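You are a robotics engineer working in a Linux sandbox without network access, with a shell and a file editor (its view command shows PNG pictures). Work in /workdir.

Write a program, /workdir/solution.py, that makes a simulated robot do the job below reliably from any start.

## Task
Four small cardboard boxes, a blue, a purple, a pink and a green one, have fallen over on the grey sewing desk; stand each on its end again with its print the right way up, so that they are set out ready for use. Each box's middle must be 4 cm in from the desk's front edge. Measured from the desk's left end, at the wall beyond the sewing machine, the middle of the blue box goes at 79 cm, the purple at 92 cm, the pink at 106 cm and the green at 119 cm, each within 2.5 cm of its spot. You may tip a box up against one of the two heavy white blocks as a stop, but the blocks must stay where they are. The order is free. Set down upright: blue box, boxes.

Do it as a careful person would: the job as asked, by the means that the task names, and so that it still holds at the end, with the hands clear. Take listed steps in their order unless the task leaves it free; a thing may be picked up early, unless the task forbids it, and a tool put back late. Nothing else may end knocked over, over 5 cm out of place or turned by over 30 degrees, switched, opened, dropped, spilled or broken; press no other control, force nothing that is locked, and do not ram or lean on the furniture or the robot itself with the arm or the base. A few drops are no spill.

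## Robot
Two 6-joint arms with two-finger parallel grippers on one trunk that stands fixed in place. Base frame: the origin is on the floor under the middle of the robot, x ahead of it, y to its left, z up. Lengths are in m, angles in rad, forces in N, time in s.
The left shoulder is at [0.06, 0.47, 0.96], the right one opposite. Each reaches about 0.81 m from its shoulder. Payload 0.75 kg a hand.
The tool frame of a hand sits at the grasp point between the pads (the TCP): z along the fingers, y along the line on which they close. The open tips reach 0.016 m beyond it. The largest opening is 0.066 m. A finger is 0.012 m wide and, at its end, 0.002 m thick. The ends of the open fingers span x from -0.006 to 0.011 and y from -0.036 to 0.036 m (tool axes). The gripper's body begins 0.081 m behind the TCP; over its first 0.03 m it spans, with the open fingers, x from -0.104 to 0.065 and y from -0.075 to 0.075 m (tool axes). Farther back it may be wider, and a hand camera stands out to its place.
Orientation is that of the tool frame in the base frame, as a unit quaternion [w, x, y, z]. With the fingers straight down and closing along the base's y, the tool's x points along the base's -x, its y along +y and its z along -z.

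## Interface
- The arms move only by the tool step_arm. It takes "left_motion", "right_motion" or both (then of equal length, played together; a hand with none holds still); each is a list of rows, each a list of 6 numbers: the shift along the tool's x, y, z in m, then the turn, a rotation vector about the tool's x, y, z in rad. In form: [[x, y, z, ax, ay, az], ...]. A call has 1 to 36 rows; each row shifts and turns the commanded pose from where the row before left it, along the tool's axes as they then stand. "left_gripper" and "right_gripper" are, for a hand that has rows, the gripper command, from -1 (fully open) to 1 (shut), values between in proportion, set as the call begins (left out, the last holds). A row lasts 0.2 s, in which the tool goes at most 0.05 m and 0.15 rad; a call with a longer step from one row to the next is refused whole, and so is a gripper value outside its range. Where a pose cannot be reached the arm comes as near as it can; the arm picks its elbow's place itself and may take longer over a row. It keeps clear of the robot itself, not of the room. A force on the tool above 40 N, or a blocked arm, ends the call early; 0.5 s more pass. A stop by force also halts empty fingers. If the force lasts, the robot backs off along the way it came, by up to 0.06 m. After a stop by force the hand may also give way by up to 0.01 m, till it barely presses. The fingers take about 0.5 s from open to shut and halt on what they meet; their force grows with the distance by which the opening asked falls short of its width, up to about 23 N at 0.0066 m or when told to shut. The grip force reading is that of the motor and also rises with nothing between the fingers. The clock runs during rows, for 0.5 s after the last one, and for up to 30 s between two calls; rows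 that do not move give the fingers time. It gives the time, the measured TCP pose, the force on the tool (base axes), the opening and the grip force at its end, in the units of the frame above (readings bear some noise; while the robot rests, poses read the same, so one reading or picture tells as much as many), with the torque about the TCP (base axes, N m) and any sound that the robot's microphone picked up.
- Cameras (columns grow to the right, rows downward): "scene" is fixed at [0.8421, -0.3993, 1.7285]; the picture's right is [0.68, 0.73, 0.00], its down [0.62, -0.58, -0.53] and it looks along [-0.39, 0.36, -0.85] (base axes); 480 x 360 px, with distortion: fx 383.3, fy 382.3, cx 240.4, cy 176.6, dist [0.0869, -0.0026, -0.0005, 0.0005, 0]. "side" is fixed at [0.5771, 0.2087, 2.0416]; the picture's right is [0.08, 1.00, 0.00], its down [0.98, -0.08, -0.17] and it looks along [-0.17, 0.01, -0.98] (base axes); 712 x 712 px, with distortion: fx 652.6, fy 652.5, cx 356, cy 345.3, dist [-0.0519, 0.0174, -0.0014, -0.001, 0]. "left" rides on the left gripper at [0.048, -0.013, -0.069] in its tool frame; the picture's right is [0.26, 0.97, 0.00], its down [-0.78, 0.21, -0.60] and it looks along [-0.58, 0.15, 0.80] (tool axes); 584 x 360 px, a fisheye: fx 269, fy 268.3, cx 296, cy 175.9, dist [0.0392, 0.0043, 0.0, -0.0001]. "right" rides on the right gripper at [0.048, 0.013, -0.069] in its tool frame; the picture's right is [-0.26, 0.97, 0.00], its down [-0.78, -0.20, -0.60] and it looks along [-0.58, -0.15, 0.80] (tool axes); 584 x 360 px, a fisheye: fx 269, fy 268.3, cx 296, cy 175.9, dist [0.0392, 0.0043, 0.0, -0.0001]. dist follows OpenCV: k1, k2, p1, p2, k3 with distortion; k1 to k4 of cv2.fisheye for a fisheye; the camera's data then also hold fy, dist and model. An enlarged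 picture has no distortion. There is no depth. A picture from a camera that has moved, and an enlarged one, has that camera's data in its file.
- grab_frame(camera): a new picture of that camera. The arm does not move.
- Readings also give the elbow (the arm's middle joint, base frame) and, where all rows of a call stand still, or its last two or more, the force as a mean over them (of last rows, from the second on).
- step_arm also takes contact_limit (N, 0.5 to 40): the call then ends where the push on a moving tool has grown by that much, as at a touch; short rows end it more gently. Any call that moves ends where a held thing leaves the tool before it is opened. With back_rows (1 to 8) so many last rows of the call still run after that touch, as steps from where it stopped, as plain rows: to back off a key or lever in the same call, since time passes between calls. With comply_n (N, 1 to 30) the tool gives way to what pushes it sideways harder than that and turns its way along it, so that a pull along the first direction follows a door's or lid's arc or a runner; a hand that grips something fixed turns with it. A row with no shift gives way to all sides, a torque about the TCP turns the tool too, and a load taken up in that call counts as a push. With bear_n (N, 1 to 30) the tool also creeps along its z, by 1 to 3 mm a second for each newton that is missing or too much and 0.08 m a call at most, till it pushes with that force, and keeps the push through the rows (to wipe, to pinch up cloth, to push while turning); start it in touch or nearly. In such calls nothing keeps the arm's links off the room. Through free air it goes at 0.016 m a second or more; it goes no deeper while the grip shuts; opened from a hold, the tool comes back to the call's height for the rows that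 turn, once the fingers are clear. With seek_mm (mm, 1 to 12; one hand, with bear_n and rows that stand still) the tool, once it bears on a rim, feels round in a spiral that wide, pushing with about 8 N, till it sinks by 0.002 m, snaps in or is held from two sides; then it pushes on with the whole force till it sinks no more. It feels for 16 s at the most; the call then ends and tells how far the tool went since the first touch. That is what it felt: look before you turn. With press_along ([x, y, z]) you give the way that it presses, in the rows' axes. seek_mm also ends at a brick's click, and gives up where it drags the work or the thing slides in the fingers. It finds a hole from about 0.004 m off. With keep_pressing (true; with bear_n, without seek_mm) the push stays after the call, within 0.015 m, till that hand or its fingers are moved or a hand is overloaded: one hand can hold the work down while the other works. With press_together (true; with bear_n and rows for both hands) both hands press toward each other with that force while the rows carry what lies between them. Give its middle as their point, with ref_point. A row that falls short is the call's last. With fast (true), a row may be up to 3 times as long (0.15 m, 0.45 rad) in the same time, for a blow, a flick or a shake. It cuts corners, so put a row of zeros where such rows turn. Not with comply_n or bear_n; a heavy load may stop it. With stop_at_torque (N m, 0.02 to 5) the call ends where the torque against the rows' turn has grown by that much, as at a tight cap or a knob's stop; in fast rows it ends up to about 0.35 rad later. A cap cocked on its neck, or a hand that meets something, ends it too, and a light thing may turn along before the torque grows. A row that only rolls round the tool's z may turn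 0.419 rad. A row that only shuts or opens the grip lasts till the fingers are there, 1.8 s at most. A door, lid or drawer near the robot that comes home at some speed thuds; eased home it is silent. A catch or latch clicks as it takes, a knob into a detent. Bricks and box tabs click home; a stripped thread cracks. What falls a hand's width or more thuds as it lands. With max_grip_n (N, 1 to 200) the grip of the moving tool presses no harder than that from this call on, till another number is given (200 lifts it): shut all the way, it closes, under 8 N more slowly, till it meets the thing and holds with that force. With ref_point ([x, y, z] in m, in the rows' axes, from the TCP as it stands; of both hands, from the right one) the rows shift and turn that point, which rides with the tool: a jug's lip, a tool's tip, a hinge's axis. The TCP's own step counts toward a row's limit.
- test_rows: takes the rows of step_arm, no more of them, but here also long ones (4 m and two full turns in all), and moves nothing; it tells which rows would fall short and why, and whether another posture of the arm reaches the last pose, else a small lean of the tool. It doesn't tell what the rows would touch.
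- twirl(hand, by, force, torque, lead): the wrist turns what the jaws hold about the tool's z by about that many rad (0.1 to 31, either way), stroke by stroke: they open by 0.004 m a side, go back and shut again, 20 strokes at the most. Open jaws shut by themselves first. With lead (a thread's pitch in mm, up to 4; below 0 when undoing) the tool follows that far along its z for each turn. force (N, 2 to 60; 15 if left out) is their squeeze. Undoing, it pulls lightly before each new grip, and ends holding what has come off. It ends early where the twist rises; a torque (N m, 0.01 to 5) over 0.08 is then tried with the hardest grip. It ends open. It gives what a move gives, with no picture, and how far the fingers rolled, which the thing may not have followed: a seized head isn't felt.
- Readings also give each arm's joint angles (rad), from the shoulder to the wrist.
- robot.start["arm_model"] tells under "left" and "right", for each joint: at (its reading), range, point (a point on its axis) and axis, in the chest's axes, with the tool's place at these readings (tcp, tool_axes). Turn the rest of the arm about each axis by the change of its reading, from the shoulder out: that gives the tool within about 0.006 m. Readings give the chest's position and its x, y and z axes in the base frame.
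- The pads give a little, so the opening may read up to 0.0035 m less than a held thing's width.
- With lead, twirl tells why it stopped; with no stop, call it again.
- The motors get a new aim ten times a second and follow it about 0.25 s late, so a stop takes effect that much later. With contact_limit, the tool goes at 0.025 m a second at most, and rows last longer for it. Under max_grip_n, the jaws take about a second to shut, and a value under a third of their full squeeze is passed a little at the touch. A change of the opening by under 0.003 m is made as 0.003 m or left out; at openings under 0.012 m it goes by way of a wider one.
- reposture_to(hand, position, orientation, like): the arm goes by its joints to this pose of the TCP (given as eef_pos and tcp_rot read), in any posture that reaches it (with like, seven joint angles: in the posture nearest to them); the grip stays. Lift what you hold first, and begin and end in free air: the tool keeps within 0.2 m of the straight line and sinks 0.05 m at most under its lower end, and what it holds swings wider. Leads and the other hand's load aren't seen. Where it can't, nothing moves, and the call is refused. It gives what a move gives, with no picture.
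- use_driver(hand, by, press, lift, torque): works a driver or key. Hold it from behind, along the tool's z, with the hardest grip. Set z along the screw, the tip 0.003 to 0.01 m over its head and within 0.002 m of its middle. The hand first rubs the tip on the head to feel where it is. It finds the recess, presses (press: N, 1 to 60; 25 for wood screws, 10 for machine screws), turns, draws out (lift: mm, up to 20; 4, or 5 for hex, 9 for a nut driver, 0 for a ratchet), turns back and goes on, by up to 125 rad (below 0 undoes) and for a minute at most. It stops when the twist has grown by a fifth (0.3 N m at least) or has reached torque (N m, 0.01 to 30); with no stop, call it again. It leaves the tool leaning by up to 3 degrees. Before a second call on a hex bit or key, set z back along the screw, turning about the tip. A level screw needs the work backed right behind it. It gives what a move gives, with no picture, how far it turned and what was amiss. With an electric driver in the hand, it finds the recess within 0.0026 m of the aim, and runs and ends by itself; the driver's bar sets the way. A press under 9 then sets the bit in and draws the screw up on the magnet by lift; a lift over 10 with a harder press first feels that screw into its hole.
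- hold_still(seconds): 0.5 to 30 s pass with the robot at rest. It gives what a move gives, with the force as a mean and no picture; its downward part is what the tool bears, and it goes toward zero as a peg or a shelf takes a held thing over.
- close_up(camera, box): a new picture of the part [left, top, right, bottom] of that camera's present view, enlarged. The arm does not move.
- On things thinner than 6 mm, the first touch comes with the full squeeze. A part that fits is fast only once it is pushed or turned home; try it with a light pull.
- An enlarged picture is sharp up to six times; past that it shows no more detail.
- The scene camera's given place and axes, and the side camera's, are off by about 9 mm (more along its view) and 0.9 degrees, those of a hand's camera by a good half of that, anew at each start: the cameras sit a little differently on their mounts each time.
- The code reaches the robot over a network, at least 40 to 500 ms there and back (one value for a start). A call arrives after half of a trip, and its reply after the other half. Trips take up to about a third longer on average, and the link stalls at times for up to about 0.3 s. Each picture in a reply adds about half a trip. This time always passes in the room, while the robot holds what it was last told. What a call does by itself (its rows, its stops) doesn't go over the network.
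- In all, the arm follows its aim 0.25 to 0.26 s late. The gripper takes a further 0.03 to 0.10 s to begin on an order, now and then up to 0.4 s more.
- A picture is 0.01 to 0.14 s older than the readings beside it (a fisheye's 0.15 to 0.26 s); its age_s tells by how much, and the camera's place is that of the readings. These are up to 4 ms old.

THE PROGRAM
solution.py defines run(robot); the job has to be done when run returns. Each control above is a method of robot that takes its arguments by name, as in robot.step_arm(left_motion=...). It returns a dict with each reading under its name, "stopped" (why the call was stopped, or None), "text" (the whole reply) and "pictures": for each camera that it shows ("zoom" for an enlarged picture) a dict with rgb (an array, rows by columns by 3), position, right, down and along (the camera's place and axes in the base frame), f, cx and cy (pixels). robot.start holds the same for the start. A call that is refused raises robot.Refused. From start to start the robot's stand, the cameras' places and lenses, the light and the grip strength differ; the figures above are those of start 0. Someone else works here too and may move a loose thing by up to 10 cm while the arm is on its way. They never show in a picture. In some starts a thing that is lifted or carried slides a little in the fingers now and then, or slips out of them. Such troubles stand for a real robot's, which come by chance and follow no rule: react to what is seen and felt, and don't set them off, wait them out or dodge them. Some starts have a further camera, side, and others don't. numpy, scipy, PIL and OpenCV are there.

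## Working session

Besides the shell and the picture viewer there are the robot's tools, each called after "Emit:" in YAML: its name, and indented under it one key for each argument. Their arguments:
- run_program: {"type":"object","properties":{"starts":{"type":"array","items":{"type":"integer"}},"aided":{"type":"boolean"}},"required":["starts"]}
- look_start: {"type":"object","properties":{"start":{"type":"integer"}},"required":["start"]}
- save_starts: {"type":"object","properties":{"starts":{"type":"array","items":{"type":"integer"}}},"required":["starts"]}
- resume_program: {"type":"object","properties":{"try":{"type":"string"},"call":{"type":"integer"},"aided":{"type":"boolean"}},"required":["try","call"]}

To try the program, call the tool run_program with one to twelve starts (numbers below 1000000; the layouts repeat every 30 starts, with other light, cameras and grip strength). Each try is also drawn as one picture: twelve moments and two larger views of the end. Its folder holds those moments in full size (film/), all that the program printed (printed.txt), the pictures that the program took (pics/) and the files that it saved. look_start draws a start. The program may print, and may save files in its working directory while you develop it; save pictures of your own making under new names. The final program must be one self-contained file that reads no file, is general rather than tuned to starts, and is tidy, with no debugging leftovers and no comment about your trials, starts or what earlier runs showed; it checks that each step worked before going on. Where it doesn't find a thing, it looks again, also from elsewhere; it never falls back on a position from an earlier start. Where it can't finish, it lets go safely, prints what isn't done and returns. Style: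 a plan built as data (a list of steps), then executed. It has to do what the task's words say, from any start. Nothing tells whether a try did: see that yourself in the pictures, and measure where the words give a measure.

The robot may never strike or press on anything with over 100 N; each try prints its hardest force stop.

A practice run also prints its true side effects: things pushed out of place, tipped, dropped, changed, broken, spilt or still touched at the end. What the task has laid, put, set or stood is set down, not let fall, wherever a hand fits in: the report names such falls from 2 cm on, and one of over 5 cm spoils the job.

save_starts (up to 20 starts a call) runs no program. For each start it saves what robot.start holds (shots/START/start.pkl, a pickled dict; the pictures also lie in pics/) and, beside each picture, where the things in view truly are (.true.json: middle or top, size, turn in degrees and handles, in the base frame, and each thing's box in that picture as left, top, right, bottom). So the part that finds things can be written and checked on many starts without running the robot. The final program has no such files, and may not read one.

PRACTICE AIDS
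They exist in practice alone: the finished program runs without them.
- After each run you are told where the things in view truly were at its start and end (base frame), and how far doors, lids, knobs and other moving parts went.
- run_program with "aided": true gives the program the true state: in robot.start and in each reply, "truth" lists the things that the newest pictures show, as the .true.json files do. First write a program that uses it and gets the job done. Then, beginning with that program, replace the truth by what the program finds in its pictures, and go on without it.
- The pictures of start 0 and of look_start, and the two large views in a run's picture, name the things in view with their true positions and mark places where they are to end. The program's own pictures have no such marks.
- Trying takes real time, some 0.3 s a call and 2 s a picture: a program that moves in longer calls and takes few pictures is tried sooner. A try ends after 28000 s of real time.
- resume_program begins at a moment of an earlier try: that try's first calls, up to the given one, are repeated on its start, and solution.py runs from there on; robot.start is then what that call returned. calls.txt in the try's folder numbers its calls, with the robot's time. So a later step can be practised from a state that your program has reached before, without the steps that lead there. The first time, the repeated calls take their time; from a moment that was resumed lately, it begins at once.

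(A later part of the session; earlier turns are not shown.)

View /workdir/view/a.png

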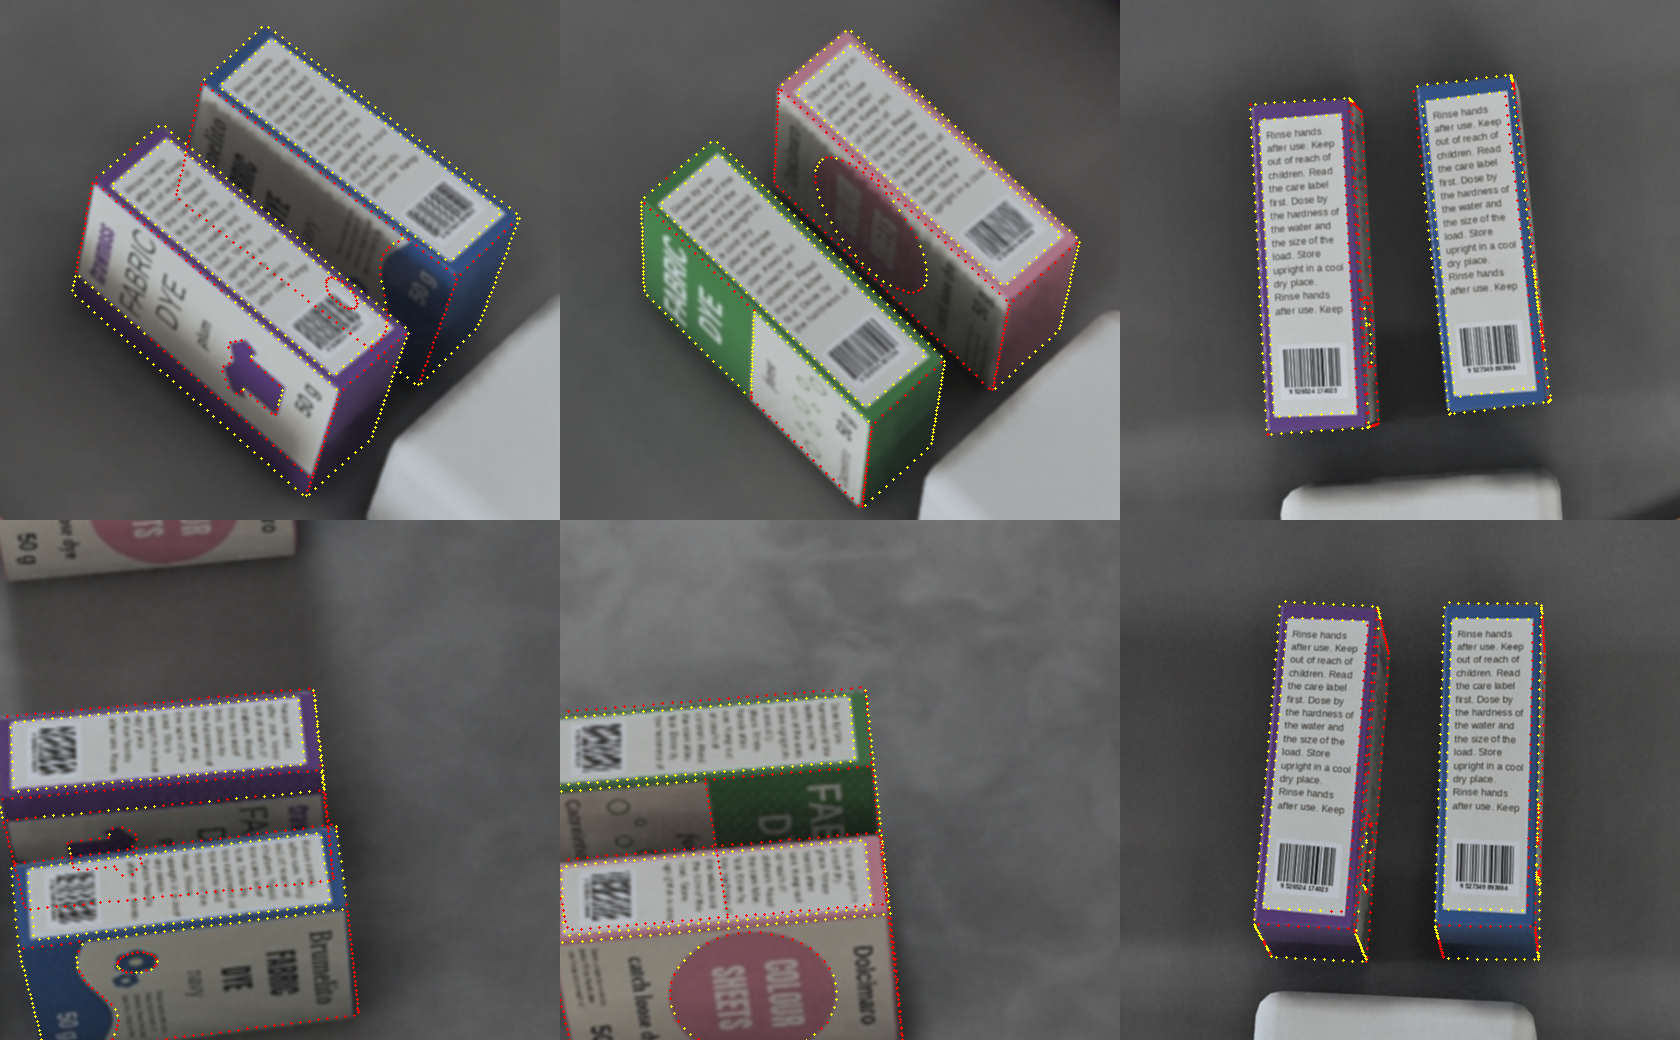

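```bash
cd /workdir && ls -la . src tools view | head -100 && cat src/a_geometry.py src/b_print.py
```

```text
.:
total 48
drwxr-xr-x  9 agent agent 4096 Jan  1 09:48 .
drwxr-xr-x 22 root  root  4096 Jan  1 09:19 ..
drwxr-xr-x  2 agent agent 4096 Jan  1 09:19 pics
drwxr-xr-x 10 agent agent 4096 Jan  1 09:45 runs
drwxr-xr-x 42 agent agent 4096 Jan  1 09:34 shots
-rw-r--r--  1 agent agent 4839 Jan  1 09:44 solution.py
drwxr-xr-x  2 agent agent 4096 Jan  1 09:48 src
drwxr-xr-x  3 agent agent 4096 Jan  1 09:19 start0
drwxr-xr-x  2 agent agent 4096 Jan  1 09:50 tools
drwxr-xr-x  2 agent agent 4096 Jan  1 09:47 view

src:
total 28
drwxr-xr-x 2 agent agent  4096 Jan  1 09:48 .
drwxr-xr-x 9 agent agent  4096 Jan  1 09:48 ..
-rw-r--r-- 1 agent agent  3108 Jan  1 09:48 a_geometry.py
-rw-r--r-- 1 agent agent  4065 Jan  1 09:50 b_print.py
-rw-r--r-- 1 agent agent 10146 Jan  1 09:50 c_view.py

tools:
total 36
drwxr-xr-x 2 agent agent 4096 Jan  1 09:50 .
drwxr-xr-x 9 agent agent 4096 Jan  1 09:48 ..
-rw-r--r-- 1 agent agent  501 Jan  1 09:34 common.py
-rw-r--r-- 1 agent agent 1487 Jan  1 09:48 dev.py
-rw-r--r-- 1 agent agent 3051 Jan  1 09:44 lib0.py
-rw-r--r-- 1 agent agent  439 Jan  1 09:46 logs.py
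-rw-r--r-- 1 agent agent  624 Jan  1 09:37 mont.py
-rw-r--r-- 1 agent agent 1521 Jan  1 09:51 t_dim.py
-rw-r--r-- 1 agent agent 1274 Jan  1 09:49 t_hand.py

view:
total 10056
drwxr-xr-x 2 agent agent    4096 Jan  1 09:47 .
drwxr-xr-x 9 agent agent    4096 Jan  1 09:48 ..
-rw-r--r-- 1 agent agent 1852823 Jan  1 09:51 a.png
-rw-r--r-- 1 agent agent 1710256 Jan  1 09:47 b.png
-rw-r--r-- 1 agent agent  958788 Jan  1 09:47 c.png
-rw-r--r-- 1 agent agent 3105603 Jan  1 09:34 scenes.png
-rw-r--r-- 1 agent agent 2649830 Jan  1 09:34 sides.png
"""Stand four fallen boxes upright along the front edge of the sewing desk.

The boxes are found by fitting a model of their shape and print to the cameras' pictures.
Each one is gripped across its thickness with a leaning hand, turned upright in the air
and set down on its spot, which is measured from the desk's front edge and left end.
"""
from dataclasses import dataclass
from functools import lru_cache

import cv2
import numpy as np
from scipy import ndimage
from scipy.spatial.transform import Rotation

# The job: distances in m from the desk's left end and from its front edge.
FROM_LEFT_END = {"blue": 0.79, "purple": 0.92, "pink": 1.06, "green": 1.19}
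FROM_FRONT_EDGE = 0.04

# A box's frame: x across its width, y through its thickness, z toward the top of its print.
BOX_HALF = np.array([0.070, 0.032, 0.105]) / 2
BLOCK_HALF = np.array([0.060, 0.090, 0.060]) / 2
USUAL_DESK_HEIGHT = 0.72
UP = np.array([0.0, 0.0, 1.0])


# ---------------------------------------------------------------- poses (4 x 4 matrices)

def frame(position=(0, 0, 0), turn=(0, 0, 0)):
    """A pose from a position and a rotation vector or matrix."""
    pose = np.eye(4)
    turn = np.asarray(turn, float)
    pose[:3, :3] = turn if turn.ndim == 2 else cv2.Rodrigues(turn)[0]
    pose[:3, 3] = position
    return pose


def inverse(pose):
    return frame(-pose[:3, 3] @ pose[:3, :3], pose[:3, :3].T)


def apply(pose, points):
    return np.asarray(points) @ pose[:3, :3].T + pose[:3, 3]


def rotation_vector(matrix):
    return Rotation.from_matrix(matrix[:3, :3]).as_rotvec()


def nudged(pose, shift=(0, 0, 0), turn=(0, 0, 0)):
    """The pose shifted, and turned about its own origin, along the outer frame's axes."""
    return frame(pose[:3, 3] + shift, frame(turn=turn)[:3, :3] @ pose[:3, :3])


def difference(pose, other):
    """The shift and turn with which nudged() takes other to pose."""
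    return pose[:3, 3] - other[:3, 3], rotation_vector(pose[:3, :3] @ other[:3, :3].T)


def unit(vector):
    return vector / np.linalg.norm(vector, axis=-1, keepdims=True)


def spun(angle, lie=np.eye(3)):
    """The orientation lie, turned about the vertical."""
    return frame(turn=(0, 0, angle))[:3, :3] @ lie


# The ways a box can rest: its orientation, and the turn after which it looks the same again.
LIES = {
    "upright": (np.eye(3), np.pi),
    "upside down": (np.diag([-1.0, 1.0, -1.0]), np.pi),
    "on its side": (frame(turn=(0, -np.pi / 2, 0))[:3, :3], 2 * np.pi),
    "flat": (frame(turn=(np.pi / 2, 0, 0))[:3, :3], 2 * np.pi),
}


def lie_of(box):
    axis = np.argmax(np.abs(box[2, :3]))
    return ("on its side", "flat", "upright" if box[2, 2] > 0 else "upside down")[axis]


def half_height(pose, half=BOX_HALF):
    return np.abs(pose[2, :3]) @ half


def resting(x, y, orientation, level, half=BOX_HALF):
    """The pose of a body that rests on the given level with its middle over (x, y)."""
    return frame((x, y, level + np.abs(orientation[2]) @ half), orientation)


def corners(pose, half=BOX_HALF):
    return apply(pose, np.array(list(np.ndindex(2, 2, 2))) * 2 * half - half)


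# ---------------------------------------------------------------- what the boxes look like

def oblong(left, top, right, bottom):
    return [(left, top), (right, top), (right, bottom), (left, bottom)]


def oval(x, y, rx, ry):
    return [(x + rx * np.cos(a), y + ry * np.sin(a)) for a in np.arange(24) * np.pi / 12]


# Hue in degrees and strength of each box's colour against the grey desk.
INKS = {"blue": (218, 0.48), "purple": (266, 0.33), "pink": (346, 0.22), "green": (124, 0.33)}

# The coloured shapes on the white wide faces, in mm from the print's top left corner.
WIDE_PRINT = {
    "blue": [[(0, 84), (8, 87.5), (17, 88), (26, 86.5), (35, 83), (44, 79.5), (52, 78.5),
              (61, 80.5), (70, 84), (70, 105), (0, 105)], oval(17.5, 69, 6.5, 6.5)],
    "purple": [oblong(0, 0, 12.6, 105),
               [(22, 68), (30, 62.5), (38, 66), (46, 62.5), (55, 68), (52, 73), (47.5, 71),
                (47.5, 86), (29, 86), (29, 71), (25, 73)]],
    "pink": [oval(35, 45, 32, 26.3)],
    "green": [oblong(0, 0, 70, 52.5)],
}
# The ends and narrow faces are coloured; a narrow face has a white label, barcode at the foot.
LABEL = oblong(2.6, 5.2, 29.4, 99.8)
BARCODE = (8, 80, 24, 90)
DOTS_PER_MM = 4


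@lru_cache(maxsize=None)
def wrapper(colour):
    """A wide and a narrow face side by side, 1 where they are coloured and 0 where white."""
    def painted(width, shapes):
        face = np.zeros((105 * DOTS_PER_MM, width * DOTS_PER_MM), np.uint8)
        for shape in shapes:
            cv2.fillPoly(face, [np.int32(np.round(np.array(shape) * DOTS_PER_MM))], 1)
        return face
    return np.hstack([painted(70, WIDE_PRINT[colour]), 1 - painted(32, [LABEL])])


def ink_at(colour, points, axis):
    """Whether the box is coloured at these points of its own frame, on faces across axis."""
    x, y, z = np.moveaxis(points * 1000, -1, 0)
    across = np.where(axis == 1, np.clip(35 - np.sign(y) * x, 0, 69.9), np.clip(86 + y, 70, 101.9))
    down = np.clip(52.5 - z, 0, 104.9)
    dots = wrapper(colour)[np.int32(down * DOTS_PER_MM), np.int32(across * DOTS_PER_MM)]
    return np.where(axis == 2, 1, dots)


def on_narrow_face(spots, side):
    across, down = np.transpose(spots) / 1000
    return np.column_stack([np.full_like(down, side * BOX_HALF[0]), across - BOX_HALF[1],
                            BOX_HALF[2] - down])


def on_wide_face(spots, side):
    across, down = np.transpose(spots) / 1000
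    return np.column_stack([side * (BOX_HALF[0] - across), np.full_like(down, side * BOX_HALF[1]),
                            BOX_HALF[2] - down])


@lru_cache(maxsize=None)
def outline(colour):
    """Points along the print's borders and the box's edges, their directions, which are print."""
    loops = [place(shape, side) for side in (-1, 1) for place, shapes in
             ((on_narrow_face, [LABEL]), (on_wide_face, WIDE_PRINT[colour])) for shape in shapes]
    lines = [(a, b) for loop in loops for a, b in zip(loop, np.roll(loop, -1, axis=0))
             if np.isclose(np.abs(a + b) / 2, BOX_HALF).sum() < 2]
    ends = corners(np.eye(4))
    lines += [(a, b) for a in ends for b in ends if (b > a).sum() == 1 and (b >= a).all()]
    points, directions = [], []
    for a, b in lines:
        count = max(1, int(np.linalg.norm(b - a) / 0.003))
        points += [a + (b - a) * (k + 0.5) / count for k in range(count)]
        directions += [unit(b - a)] * count
    points = np.array(points)
    return points, np.array(directions), np.isclose(np.abs(points), BOX_HALF).sum(axis=1) == 1


def cast(origin, rays, pose, half=BOX_HALF):
    """Where rays meet a cuboid: distance (inf for a miss), point in its frame, face's axis."""
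    start, way = apply(inverse(pose), origin), rays @ pose[:3, :3] + 1e-12
    near, far = (-np.sign(way) * half - start) / way, (np.sign(way) * half - start) / way
    distance = near.max(axis=-1)
    met = (distance < far.min(axis=-1)) & (distance > 0)
    point = np.clip(start + way * distance[..., None], -half, half)
    return np.where(met, distance, np.inf), point, near.argmax(axis=-1)
```

```bash
cd /workdir && cat src/c_view.py tools/dev.py tools/lib0.py tools/common.py tools/logs.py tools/mont.py
```

```text
# ---------------------------------------------------------------- pictures

class View:
    """A picture with its camera's pose and lens."""

    def __init__(self, picture, correction=np.eye(4)):
        axes = np.column_stack([picture[key] for key in ("right", "down", "along")])
        self.pose = correction @ frame(picture["position"], Rotation.from_matrix(axes).as_matrix())
        self.focal = np.array([picture["f"], picture.get("fy", picture["f"])])
        self.centre = np.array([picture["cx"], picture["cy"]])
        self.fisheye = picture.get("model") == "fisheye"
        self.bend = np.array(picture.get("dist", (0, 0))[:2])
        rgb = cv2.GaussianBlur(np.float32(picture["rgb"]), (0, 0), 0.7) + 4
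        self.size = np.array(rgb.shape[1::-1])
        self.rgb = rgb / self.colour_cast(rgb)
        self.light, self.pale = self.rgb.mean(axis=2), self.rgb.min(axis=2)
        red, green, blue = np.moveaxis(self.rgb, 2, 0) / (self.light + 8)
        self.chroma = (2 * red - green - blue) / 3 + 1j * (green - blue) / np.sqrt(3)
        self.hidden = np.zeros(self.light.shape, np.float32)
        self.tints = {}

    @staticmethod
    def colour_cast(rgb):
        """The commonest colour, which is the grey of the desk and the robot."""
        logs = np.log(rgb[::4, ::4].reshape(-1, 3))
        logs = logs[logs.mean(axis=1) > np.log(35)]
        logs -= logs.mean(axis=1, keepdims=True)
        grey = np.zeros(3)
        for spread in (0.2, 0.1, 0.06):
            weights = np.exp(-np.sum((logs - grey) ** 2, axis=1) / spread ** 2) + 1e-9
            grey = weights @ logs / weights.sum()
        return np.float32(np.exp(grey))

    @property
    def eye(self):
        return self.pose[:3, 3]

    def tint(self, colour):
        """For each pixel, how much of a box's colour it has, from 0 to about 1."""
        if colour not in self.tints:
            hue, strength = INKS[colour]
            chroma = self.chroma * np.exp(-1j * np.radians(hue))
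            stray = np.maximum(np.abs(chroma.imag) - 0.015 - 0.06 * chroma.real, 0)
            share = (chroma.real - 2.2 * stray) / strength
            too_strong = np.clip(4 * (chroma.real / strength - 1.3), 0, 1)
            self.tints[colour] = np.float32(np.clip(share, 0, 1) * (1 - too_strong))
        return self.tints[colour]

    def stretch(self, radius):
        return 1 + self.bend[0] * radius ** 2 + self.bend[1] * radius ** 4

    def project(self, points, pose=None):
        local = apply(inverse(self.pose if pose is None else pose), points)
        side = np.linalg.norm(local[..., :2], axis=-1) + 1e-12
        if self.fisheye:
            radius = np.arctan2(side, local[..., 2])
        else:
            radius = side / np.maximum(local[..., 2], 1e-3)
        scale = radius * self.stretch(radius) / side
        return self.centre + self.focal * local[..., :2] * scale[..., None]

    def rays(self, pixels):
        flat = (pixels - self.centre) / self.focal
        bent = radius = np.linalg.norm(flat, axis=-1, keepdims=True) + 1e-12
        for _ in range(4):
            radius = bent / self.stretch(radius)
        angle = radius if self.fisheye else np.arctan(radius)
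        local = np.concatenate([flat / bent * np.sin(angle), np.cos(angle)], axis=-1)
        return local @ self.pose[:3, :3].T

    def on_level(self, pixels, level):
        """The points at the given height that these pixels show."""
        rays = self.rays(pixels)
        return self.eye + rays * (level - self.eye[2]) / np.minimum(rays[..., 2:], -1e-6)

    def sample(self, image, pixels):
        return ndimage.map_coordinates(image, [pixels[..., 1], pixels[..., 0]], order=1,
                                       mode="nearest")

    def shows(self, pixels):
        inside = ((pixels > 2) & (pixels < self.size - 3)).all(axis=-1)
        return inside & (self.sample(self.hidden, pixels) < 0.5)

    def pixel_size(self, point):
        return np.linalg.norm(point - self.eye) / self.focal[0]

    def cover(self, rays, bodies):
        """The distance along each ray to the nearest of these (pose, half size) bodies."""
        distances = [cast(self.eye, rays, pose, half)[0] for pose, half in bodies]
        return np.min(distances + [np.full(rays.shape[:-1], np.inf)], axis=0)

    def draw(self, pixels, colour, box, others=()):
        """At these pixels: where the box would be seen, coloured, and hidden by others."""
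        rays = self.rays(pixels)
        distance, point, axis = cast(self.eye, rays, box)
        cover = self.cover(rays, others)
        seen = distance < cover
        return seen, seen * ink_at(colour, point, axis), cover < distance


def bodies_of(boxes, but=None):
    return [(box, BOX_HALF) for colour, box in boxes.items() if colour != but]


def find_borders(view, colour, box, others, reach):
    """Pair the box's outline with colour borders in the picture, up to reach pixels away.

    Gives the outline's points in the box's frame, their normals in the picture, the pixels
    found for them, and how many points should have been visible.
    """
    points, directions, printed = outline(colour)
    world = apply(box, points)
    pixels = view.project(world)
    along = unit(view.project(apply(box, points + 1e-4 * directions)) - pixels + 1e-9)
    normals = along[:, ::-1] * (1, -1)
    sides = view.draw(pixels + np.array([-1.0, 1.0])[:, None, None] * normals, colour, box, others)[1]
    normals *= (sides[1] - sides[0])[:, None]
    away = np.linalg.norm(world - view.eye, axis=1)
    clear = view.cover(unit(world - view.eye), [(box, BOX_HALF * 0.998), *others]) > away
    keep = (sides[0] != sides[1]) & clear & view.shows(pixels)
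    points, normals, pixels = points[keep], normals[keep], pixels[keep]
    steps = np.arange(-reach - 1.0, reach + 1.1, 0.5)
    across = pixels[:, None] + steps[:, None] * normals[:, None]
    tint, pale = view.sample(view.tint(colour), across), view.sample(view.pale, across)
    darkening = (pale[:, :-4] - pale[:, 4:]) / (pale.max(axis=1, keepdims=True) + 10)
    tinted = np.clip(5 * ndimage.maximum_filter1d(tint, 7, axis=1)[:, 4:], 0, 1)
    rise = np.where(printed[keep, None], darkening * tinted, tint[:, 4:] - tint[:, :-4])
    steps = steps[2:-2]
    best = np.argmax(rise * np.exp(-0.5 * (steps / reach) ** 2), axis=1)
    peak = rise[np.arange(len(best)), best]
    weights = np.maximum(rise - 0.6 * peak[:, None], 0) * (np.abs(steps - steps[best, None]) < 1.6)
    found = pixels + normals * (weights @ steps / (weights.sum(axis=1) + 1e-9))[:, None]
    good = (peak > 0.09) & view.shows(found)
    return points[good], normals[good], found[good], len(good)


def align(views, scene, spreads, reaches, fixed=()):
    """Fit a few numbers so that the boxes' outlines fall on the borders in the pictures.

    scene(numbers) gives the cameras' poses and the boxes; spreads are the numbers' likely
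    sizes; reaches are the search widths in pixels, one for each round.
    Gives the numbers and, for each box, the share of its outline that was met.
    """
    spreads = np.asarray(spreads, float)
    numbers = np.zeros(len(spreads))
    for reach in reaches:
        cameras, boxes = scene(numbers)
        pairs = []
        for index, view in enumerate(views):
            view.pose = cameras[index]
            for colour, box in boxes.items():
                others = bodies_of(boxes, but=colour) + list(fixed)
                pairs.append((index, colour, *find_borders(view, colour, box, others, reach)))

        def misses(trial):
            cameras, boxes = scene(trial)
            return [np.sum(normals * (views[index].project(apply(boxes[colour], points),
                                                           cameras[index]) - found), axis=1)
                    for index, colour, points, normals, found, _ in pairs]

        miss = np.concatenate(misses(numbers))
        slopes = np.column_stack([(np.concatenate(misses(numbers + step)) - miss) * 1e3
                                  for step in np.diag(spreads) * 1e-3])
        step = np.zeros(len(spreads))
        for scale in (reach, reach / 2, reach / 4, reach / 4):
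            weights = 1 / (1 + ((miss + slopes @ step) / max(scale, 0.7)) ** 2) / (2 + reach) ** 2
            step = -np.linalg.solve(slopes.T @ (slopes * weights[:, None]) + np.eye(len(step)),
                                    slopes.T @ (miss * weights) + numbers / spreads)
        numbers = numbers + step * spreads
    cameras, boxes = scene(numbers)
    for view, camera in zip(views, cameras):
        view.pose = camera
    met = {colour: np.array([0.0, 1e-9]) for colour in boxes}
    for (_, colour, *_, count), miss in zip(pairs, misses(numbers)):
        met[colour] += np.sum(np.abs(miss) < 1.3), count
    return numbers, {colour: good / max(count, 25) for colour, (good, count) in met.items()}


def aim_roughly(view, boxes, limit):
    """Turn the camera by up to limit (rad) so that the boxes' colours fall where they are seen."""
    pixels = np.dstack(np.meshgrid(np.arange(0, view.size[0], 4.0), np.arange(0, view.size[1], 4.0)))
    steps = np.linspace(-limit, limit, 2 * int(limit / 0.025) + 3)
    turns = np.array([(a, b, c) for a in steps for b in steps for c in steps[::2] * 0.7])
    turns = Rotation.from_rotvec(turns @ view.pose[:3, :3].T).as_matrix()
    scores = np.zeros(len(turns))
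    for colour, box in boxes.items():
        ink = np.float32(view.draw(pixels, colour, box, bodies_of(boxes, but=colour))[1])
        weights = cv2.GaussianBlur(ink, (0, 0), 0.7) - 0.8 * cv2.GaussianBlur(ink, (0, 0), 3)
        chosen = np.flatnonzero(np.abs(weights) > 0.04)
        stride = len(chosen) // 500 + 1
        chosen = chosen[::stride]
        rays = view.rays(pixels.reshape(-1, 2)[chosen])
        moved = view.project(view.eye + rays @ turns)
        tint = np.pad(cv2.GaussianBlur(view.tint(colour) * (1 - view.hidden), (0, 0), 2.5), 1)
        spots = np.int32(np.clip(moved + 1.5, 0, view.size + 1))
        scores += stride * tint[spots[..., 1], spots[..., 0]] @ weights.ravel()[chosen]
    return frame(view.eye, turns[np.argmax(scores)] @ view.pose[:3, :3])

import glob, sys, types, pickle, json, time
sys.path.insert(0,'/workdir/tools')
import numpy as np, cv2
from mont import mont
from logs import *
np.set_printoptions(precision=3,suppress=True,linewidth=200)
def source(): return '\n'.join(open(f).read() for f in sorted(glob.glob('/workdir/src/*.py')))
S=types.ModuleType('S'); sys.modules['S']=S; open('/tmp/S.py','w').write(source()); exec(compile(source(),'/tmp/S.py','exec'),S.__dict__)
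def desk_of(truth):
    d=[t for t in truth if t['name']=='desk front'][0]['top']; return d[0]-0.13,d[1]+0.81
def start_boxes(ex,ey):
    L=S.LIES['on its side'][0]
    return {c:S.resting(ex+x,ey-y,S.spun(np.radians(a),L),0.72) for c,x,y,a in(('blue',0.197,0.864,2),('purple',0.2,0.92,0),('pink',0.2,1.06,0),('green',0.199,1.12,-2))}
def start_blocks(ex,ey): return [(S.resting(ex+0.3,ey-y,np.eye(3),0.72,S.BLOCK_HALF),S.BLOCK_HALF) for y in(0.89,1.09)]
def overlay(view,boxes,k=2,fixed=()):
    im=cv2.resize(np.clip(view.rgb[:,:,::-1],0,255).astype(np.uint8),None,fx=k,fy=k)
    for c,b in boxes.items():
        pts,n,f,_=S.find_borders(view,c,b,S.bodies_of(boxes,c)+list(fixed),2)
        P=S.apply(b,S.outline(c)[0]); vis=view.cover(S.unit(P-view.eye),[(b,S.BOX_HALF*0.998)])>np.linalg.norm(P-view.eye,axis=1)
        for u in view.project(P[vis]): cv2.circle(im,tuple(np.int32(np.clip((u+.5)*k,-99,9999))),1,(0,0,255),-1)
        for u in view.project(S.apply(b,pts)): cv2.circle(im,tuple(np.int32((u+.5)*k)),1,(0,255,255),-1)
    return im
import numpy as np, pickle, time
from scipy.spatial.transform import Rotation as Rot
def quat2R(q): return Rot.from_quat([q[1],q[2],q[3],q[0]]).as_matrix()
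def rv(v): return Rot.from_rotvec(v).as_matrix()
def logR(R): return Rot.from_matrix(R).as_rotvec()
DOWN=np.diag([-1.,1.,-1.])
def hand_R(pitch=0,yaw=0,roll=0):
    return rv([0,0,np.radians(yaw)])@rv([0,-np.radians(pitch),0])@DOWN@rv([0,0,np.radians(roll)])
class Rig:
    def __init__(s,robot):
        s.r=robot; s.last=robot.start; s.log=[]
        s.cmd={h:s.meas(h) for h in('left','right')}
    def meas(s,h): return np.array(s.last[h+'_eef_pos']),quat2R(s.last[h+'_tcp_rot'])
    def keep(s,tag,rep):
        if 'left_eef_pos' in rep: s.last=rep
        s.log.append((tag,rep,{h:s.cmd[h] for h in s.cmd})); return rep
    def move(s,h,p,R,grip=None,step=0.03,turn=0.1,still=0,tag='move',**kw):
        p0,R0=s.cmd[h]; p=np.array(p,float)
        w=logR(R0.T@R); n=int(max(1,np.ceil(np.linalg.norm(p-p0)/step),np.ceil(np.linalg.norm(w)/turn)))
        rows=[]
        for i in range(n):
            Ri=R0@rv(w*i/n); rows.append(list(map(float,np.r_[Ri.T@(p-p0)/n,w/n])))
        rows+=[[0.]*6]*still
        for k in range(0,len(rows),36):
            a={h+'_motion':rows[k:k+36]}
            if grip is not None: a[h+'_gripper']=grip
            rep=s.r.step_arm(**a,**kw)
        s.cmd[h]=(p,R); s.keep(tag,rep)
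        pm,Rm=s.meas(h)
        print(tag,h,'cmd',np.round(p,3),'err mm',np.round((pm-p)*1000,1),'deg',np.round(np.degrees(logR(Rm@R.T)),1),'F',rep[h+'_ft_force'],'open',rep[h+'_opening'],rep[h+'_grasp_force'],'stop',rep['stopped'],'pics',list(rep.get('pictures',{})),'t',rep['clock'])
        return rep
    def grab(s,c,tag='grab'): return s.keep(tag,s.r.grab_frame(camera=c))
    def zoom(s,c,box,tag='zoom'): return s.keep(tag,s.r.close_up(camera=c,box=[int(b) for b in box]))
    def save(s): pickle.dump((s.r.start,s.log),open('log.pkl','wb'))
def proj(c,P):
    P=np.atleast_2d(P)-c['position']; x,y,z=P@c['right'],P@c['down'],P@c['along']
    x,y=x/z,y/z; r2=x*x+y*y; d=c.get('dist')
    if d is None: s=1
    elif c['model']=='fisheye':
        r=np.sqrt(r2)+1e-12; t=np.arctan(r); s=t*(1+d[0]*t**2+d[1]*t**4+d[2]*t**6+d[3]*t**8)/r
    else: s=1+d[0]*r2+d[1]*r2*r2
    return np.c_[c['cx']+c['f']*x*s,c['cy']+c.get('fy',c['f'])*y*s]
def zoom_at(g,cam,p,half,tag='zoom'):
    c=g.r.start['pictures'][cam]; u,v=proj(c,np.array(p,float))[0]; h=half*c['f']/np.linalg.norm(np.array(p)-c['position'])
    H,W=c['rgb'].shape[:2]
    return g.zoom(cam,[max(0,u-h),max(0,v-h),min(W,u+h),min(H,v+h)],tag)
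def ik(h,p,R):
    w=np.array(p)-0.1998*R[:,2]-np.array([0.06,0.47 if h=='left' else -0.47,0.96])
    az=np.arctan2(w[1],w[0]); r=np.hypot(w[0],w[1]); L1,L2=0.3059,0.30
    c=(w@w-L1*L1-L2*L2)/(2*L1*L2)
    if c>0.995: return None
    b=np.arccos(c); up=np.arctan2(r,w[2])-np.arctan2(L2*np.sin(b),L1+L2*np.cos(b))
    M=(rv([0,0,az])@rv([0,up+b,0])).T@R
    return np.round([az,up-0.196,b+0.196,np.arctan2(M[1,2],M[0,2]),np.arccos(M[2,2]),np.arctan2(M[2,1],-M[2,0])],2)
import pickle, json, glob, numpy as np
def load(i):
    return pickle.load(open(f'/workdir/shots/{i}/start.pkl','rb'))
def truth(i):
    th={}
    for f in glob.glob(f'/workdir/shots/{i}/pics/*.true.json'):
        for t in json.load(open(f))['things']:
            th[(t['name'],tuple(t.get('centre',t.get('top'))))]=t
    return list(th.values())
def boxes(i):
    return sorted([t for t in truth(i) if t['name'].endswith(' box') and t.get('size')==[0.07,0.032,0.105]],key=lambda t:-t['centre'][1])
import pickle, glob, numpy as np, cv2
def run(n):
    d=sorted(glob.glob(f'/workdir/runs/{n:03d}_*'))[0]
    return pickle.load(open(d+'/log.pkl','rb'))
def pics(log,pre):
    out=[]
    for tag,rep,cmd in log:
        if tag.startswith(pre) and rep.get('pictures'):
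            out.append((list(rep['pictures'].values())[0],rep))
    return out
def run_s(n,s):
    return pickle.load(open(f'/workdir/runs/{n:03d}_start{s}/log.pkl','rb'))
import sys, cv2, numpy as np
def mont(ims,cols,out,h=None):
    if h: ims=[cv2.resize(i,(int(i.shape[1]*h/i.shape[0]),h),interpolation=cv2.INTER_AREA if h<i.shape[0] else cv2.INTER_LINEAR) for i in ims]
    H=max(i.shape[0] for i in ims); W=max(i.shape[1] for i in ims)
    rows=(len(ims)+cols-1)//cols
    m=np.zeros((rows*H,cols*W,3),np.uint8)
    for k,i in enumerate(ims):
        r,c=divmod(k,cols); m[r*H:r*H+i.shape[0],c*W:c*W+i.shape[1]]=i
    cv2.imwrite(out,m)
if __name__=='__main__':
    out,cols,h=sys.argv[1],int(sys.argv[2]),int(sys.argv[3])
    mont([cv2.imread(f) for f in sys.argv[4:]],cols,out,h or None)
```

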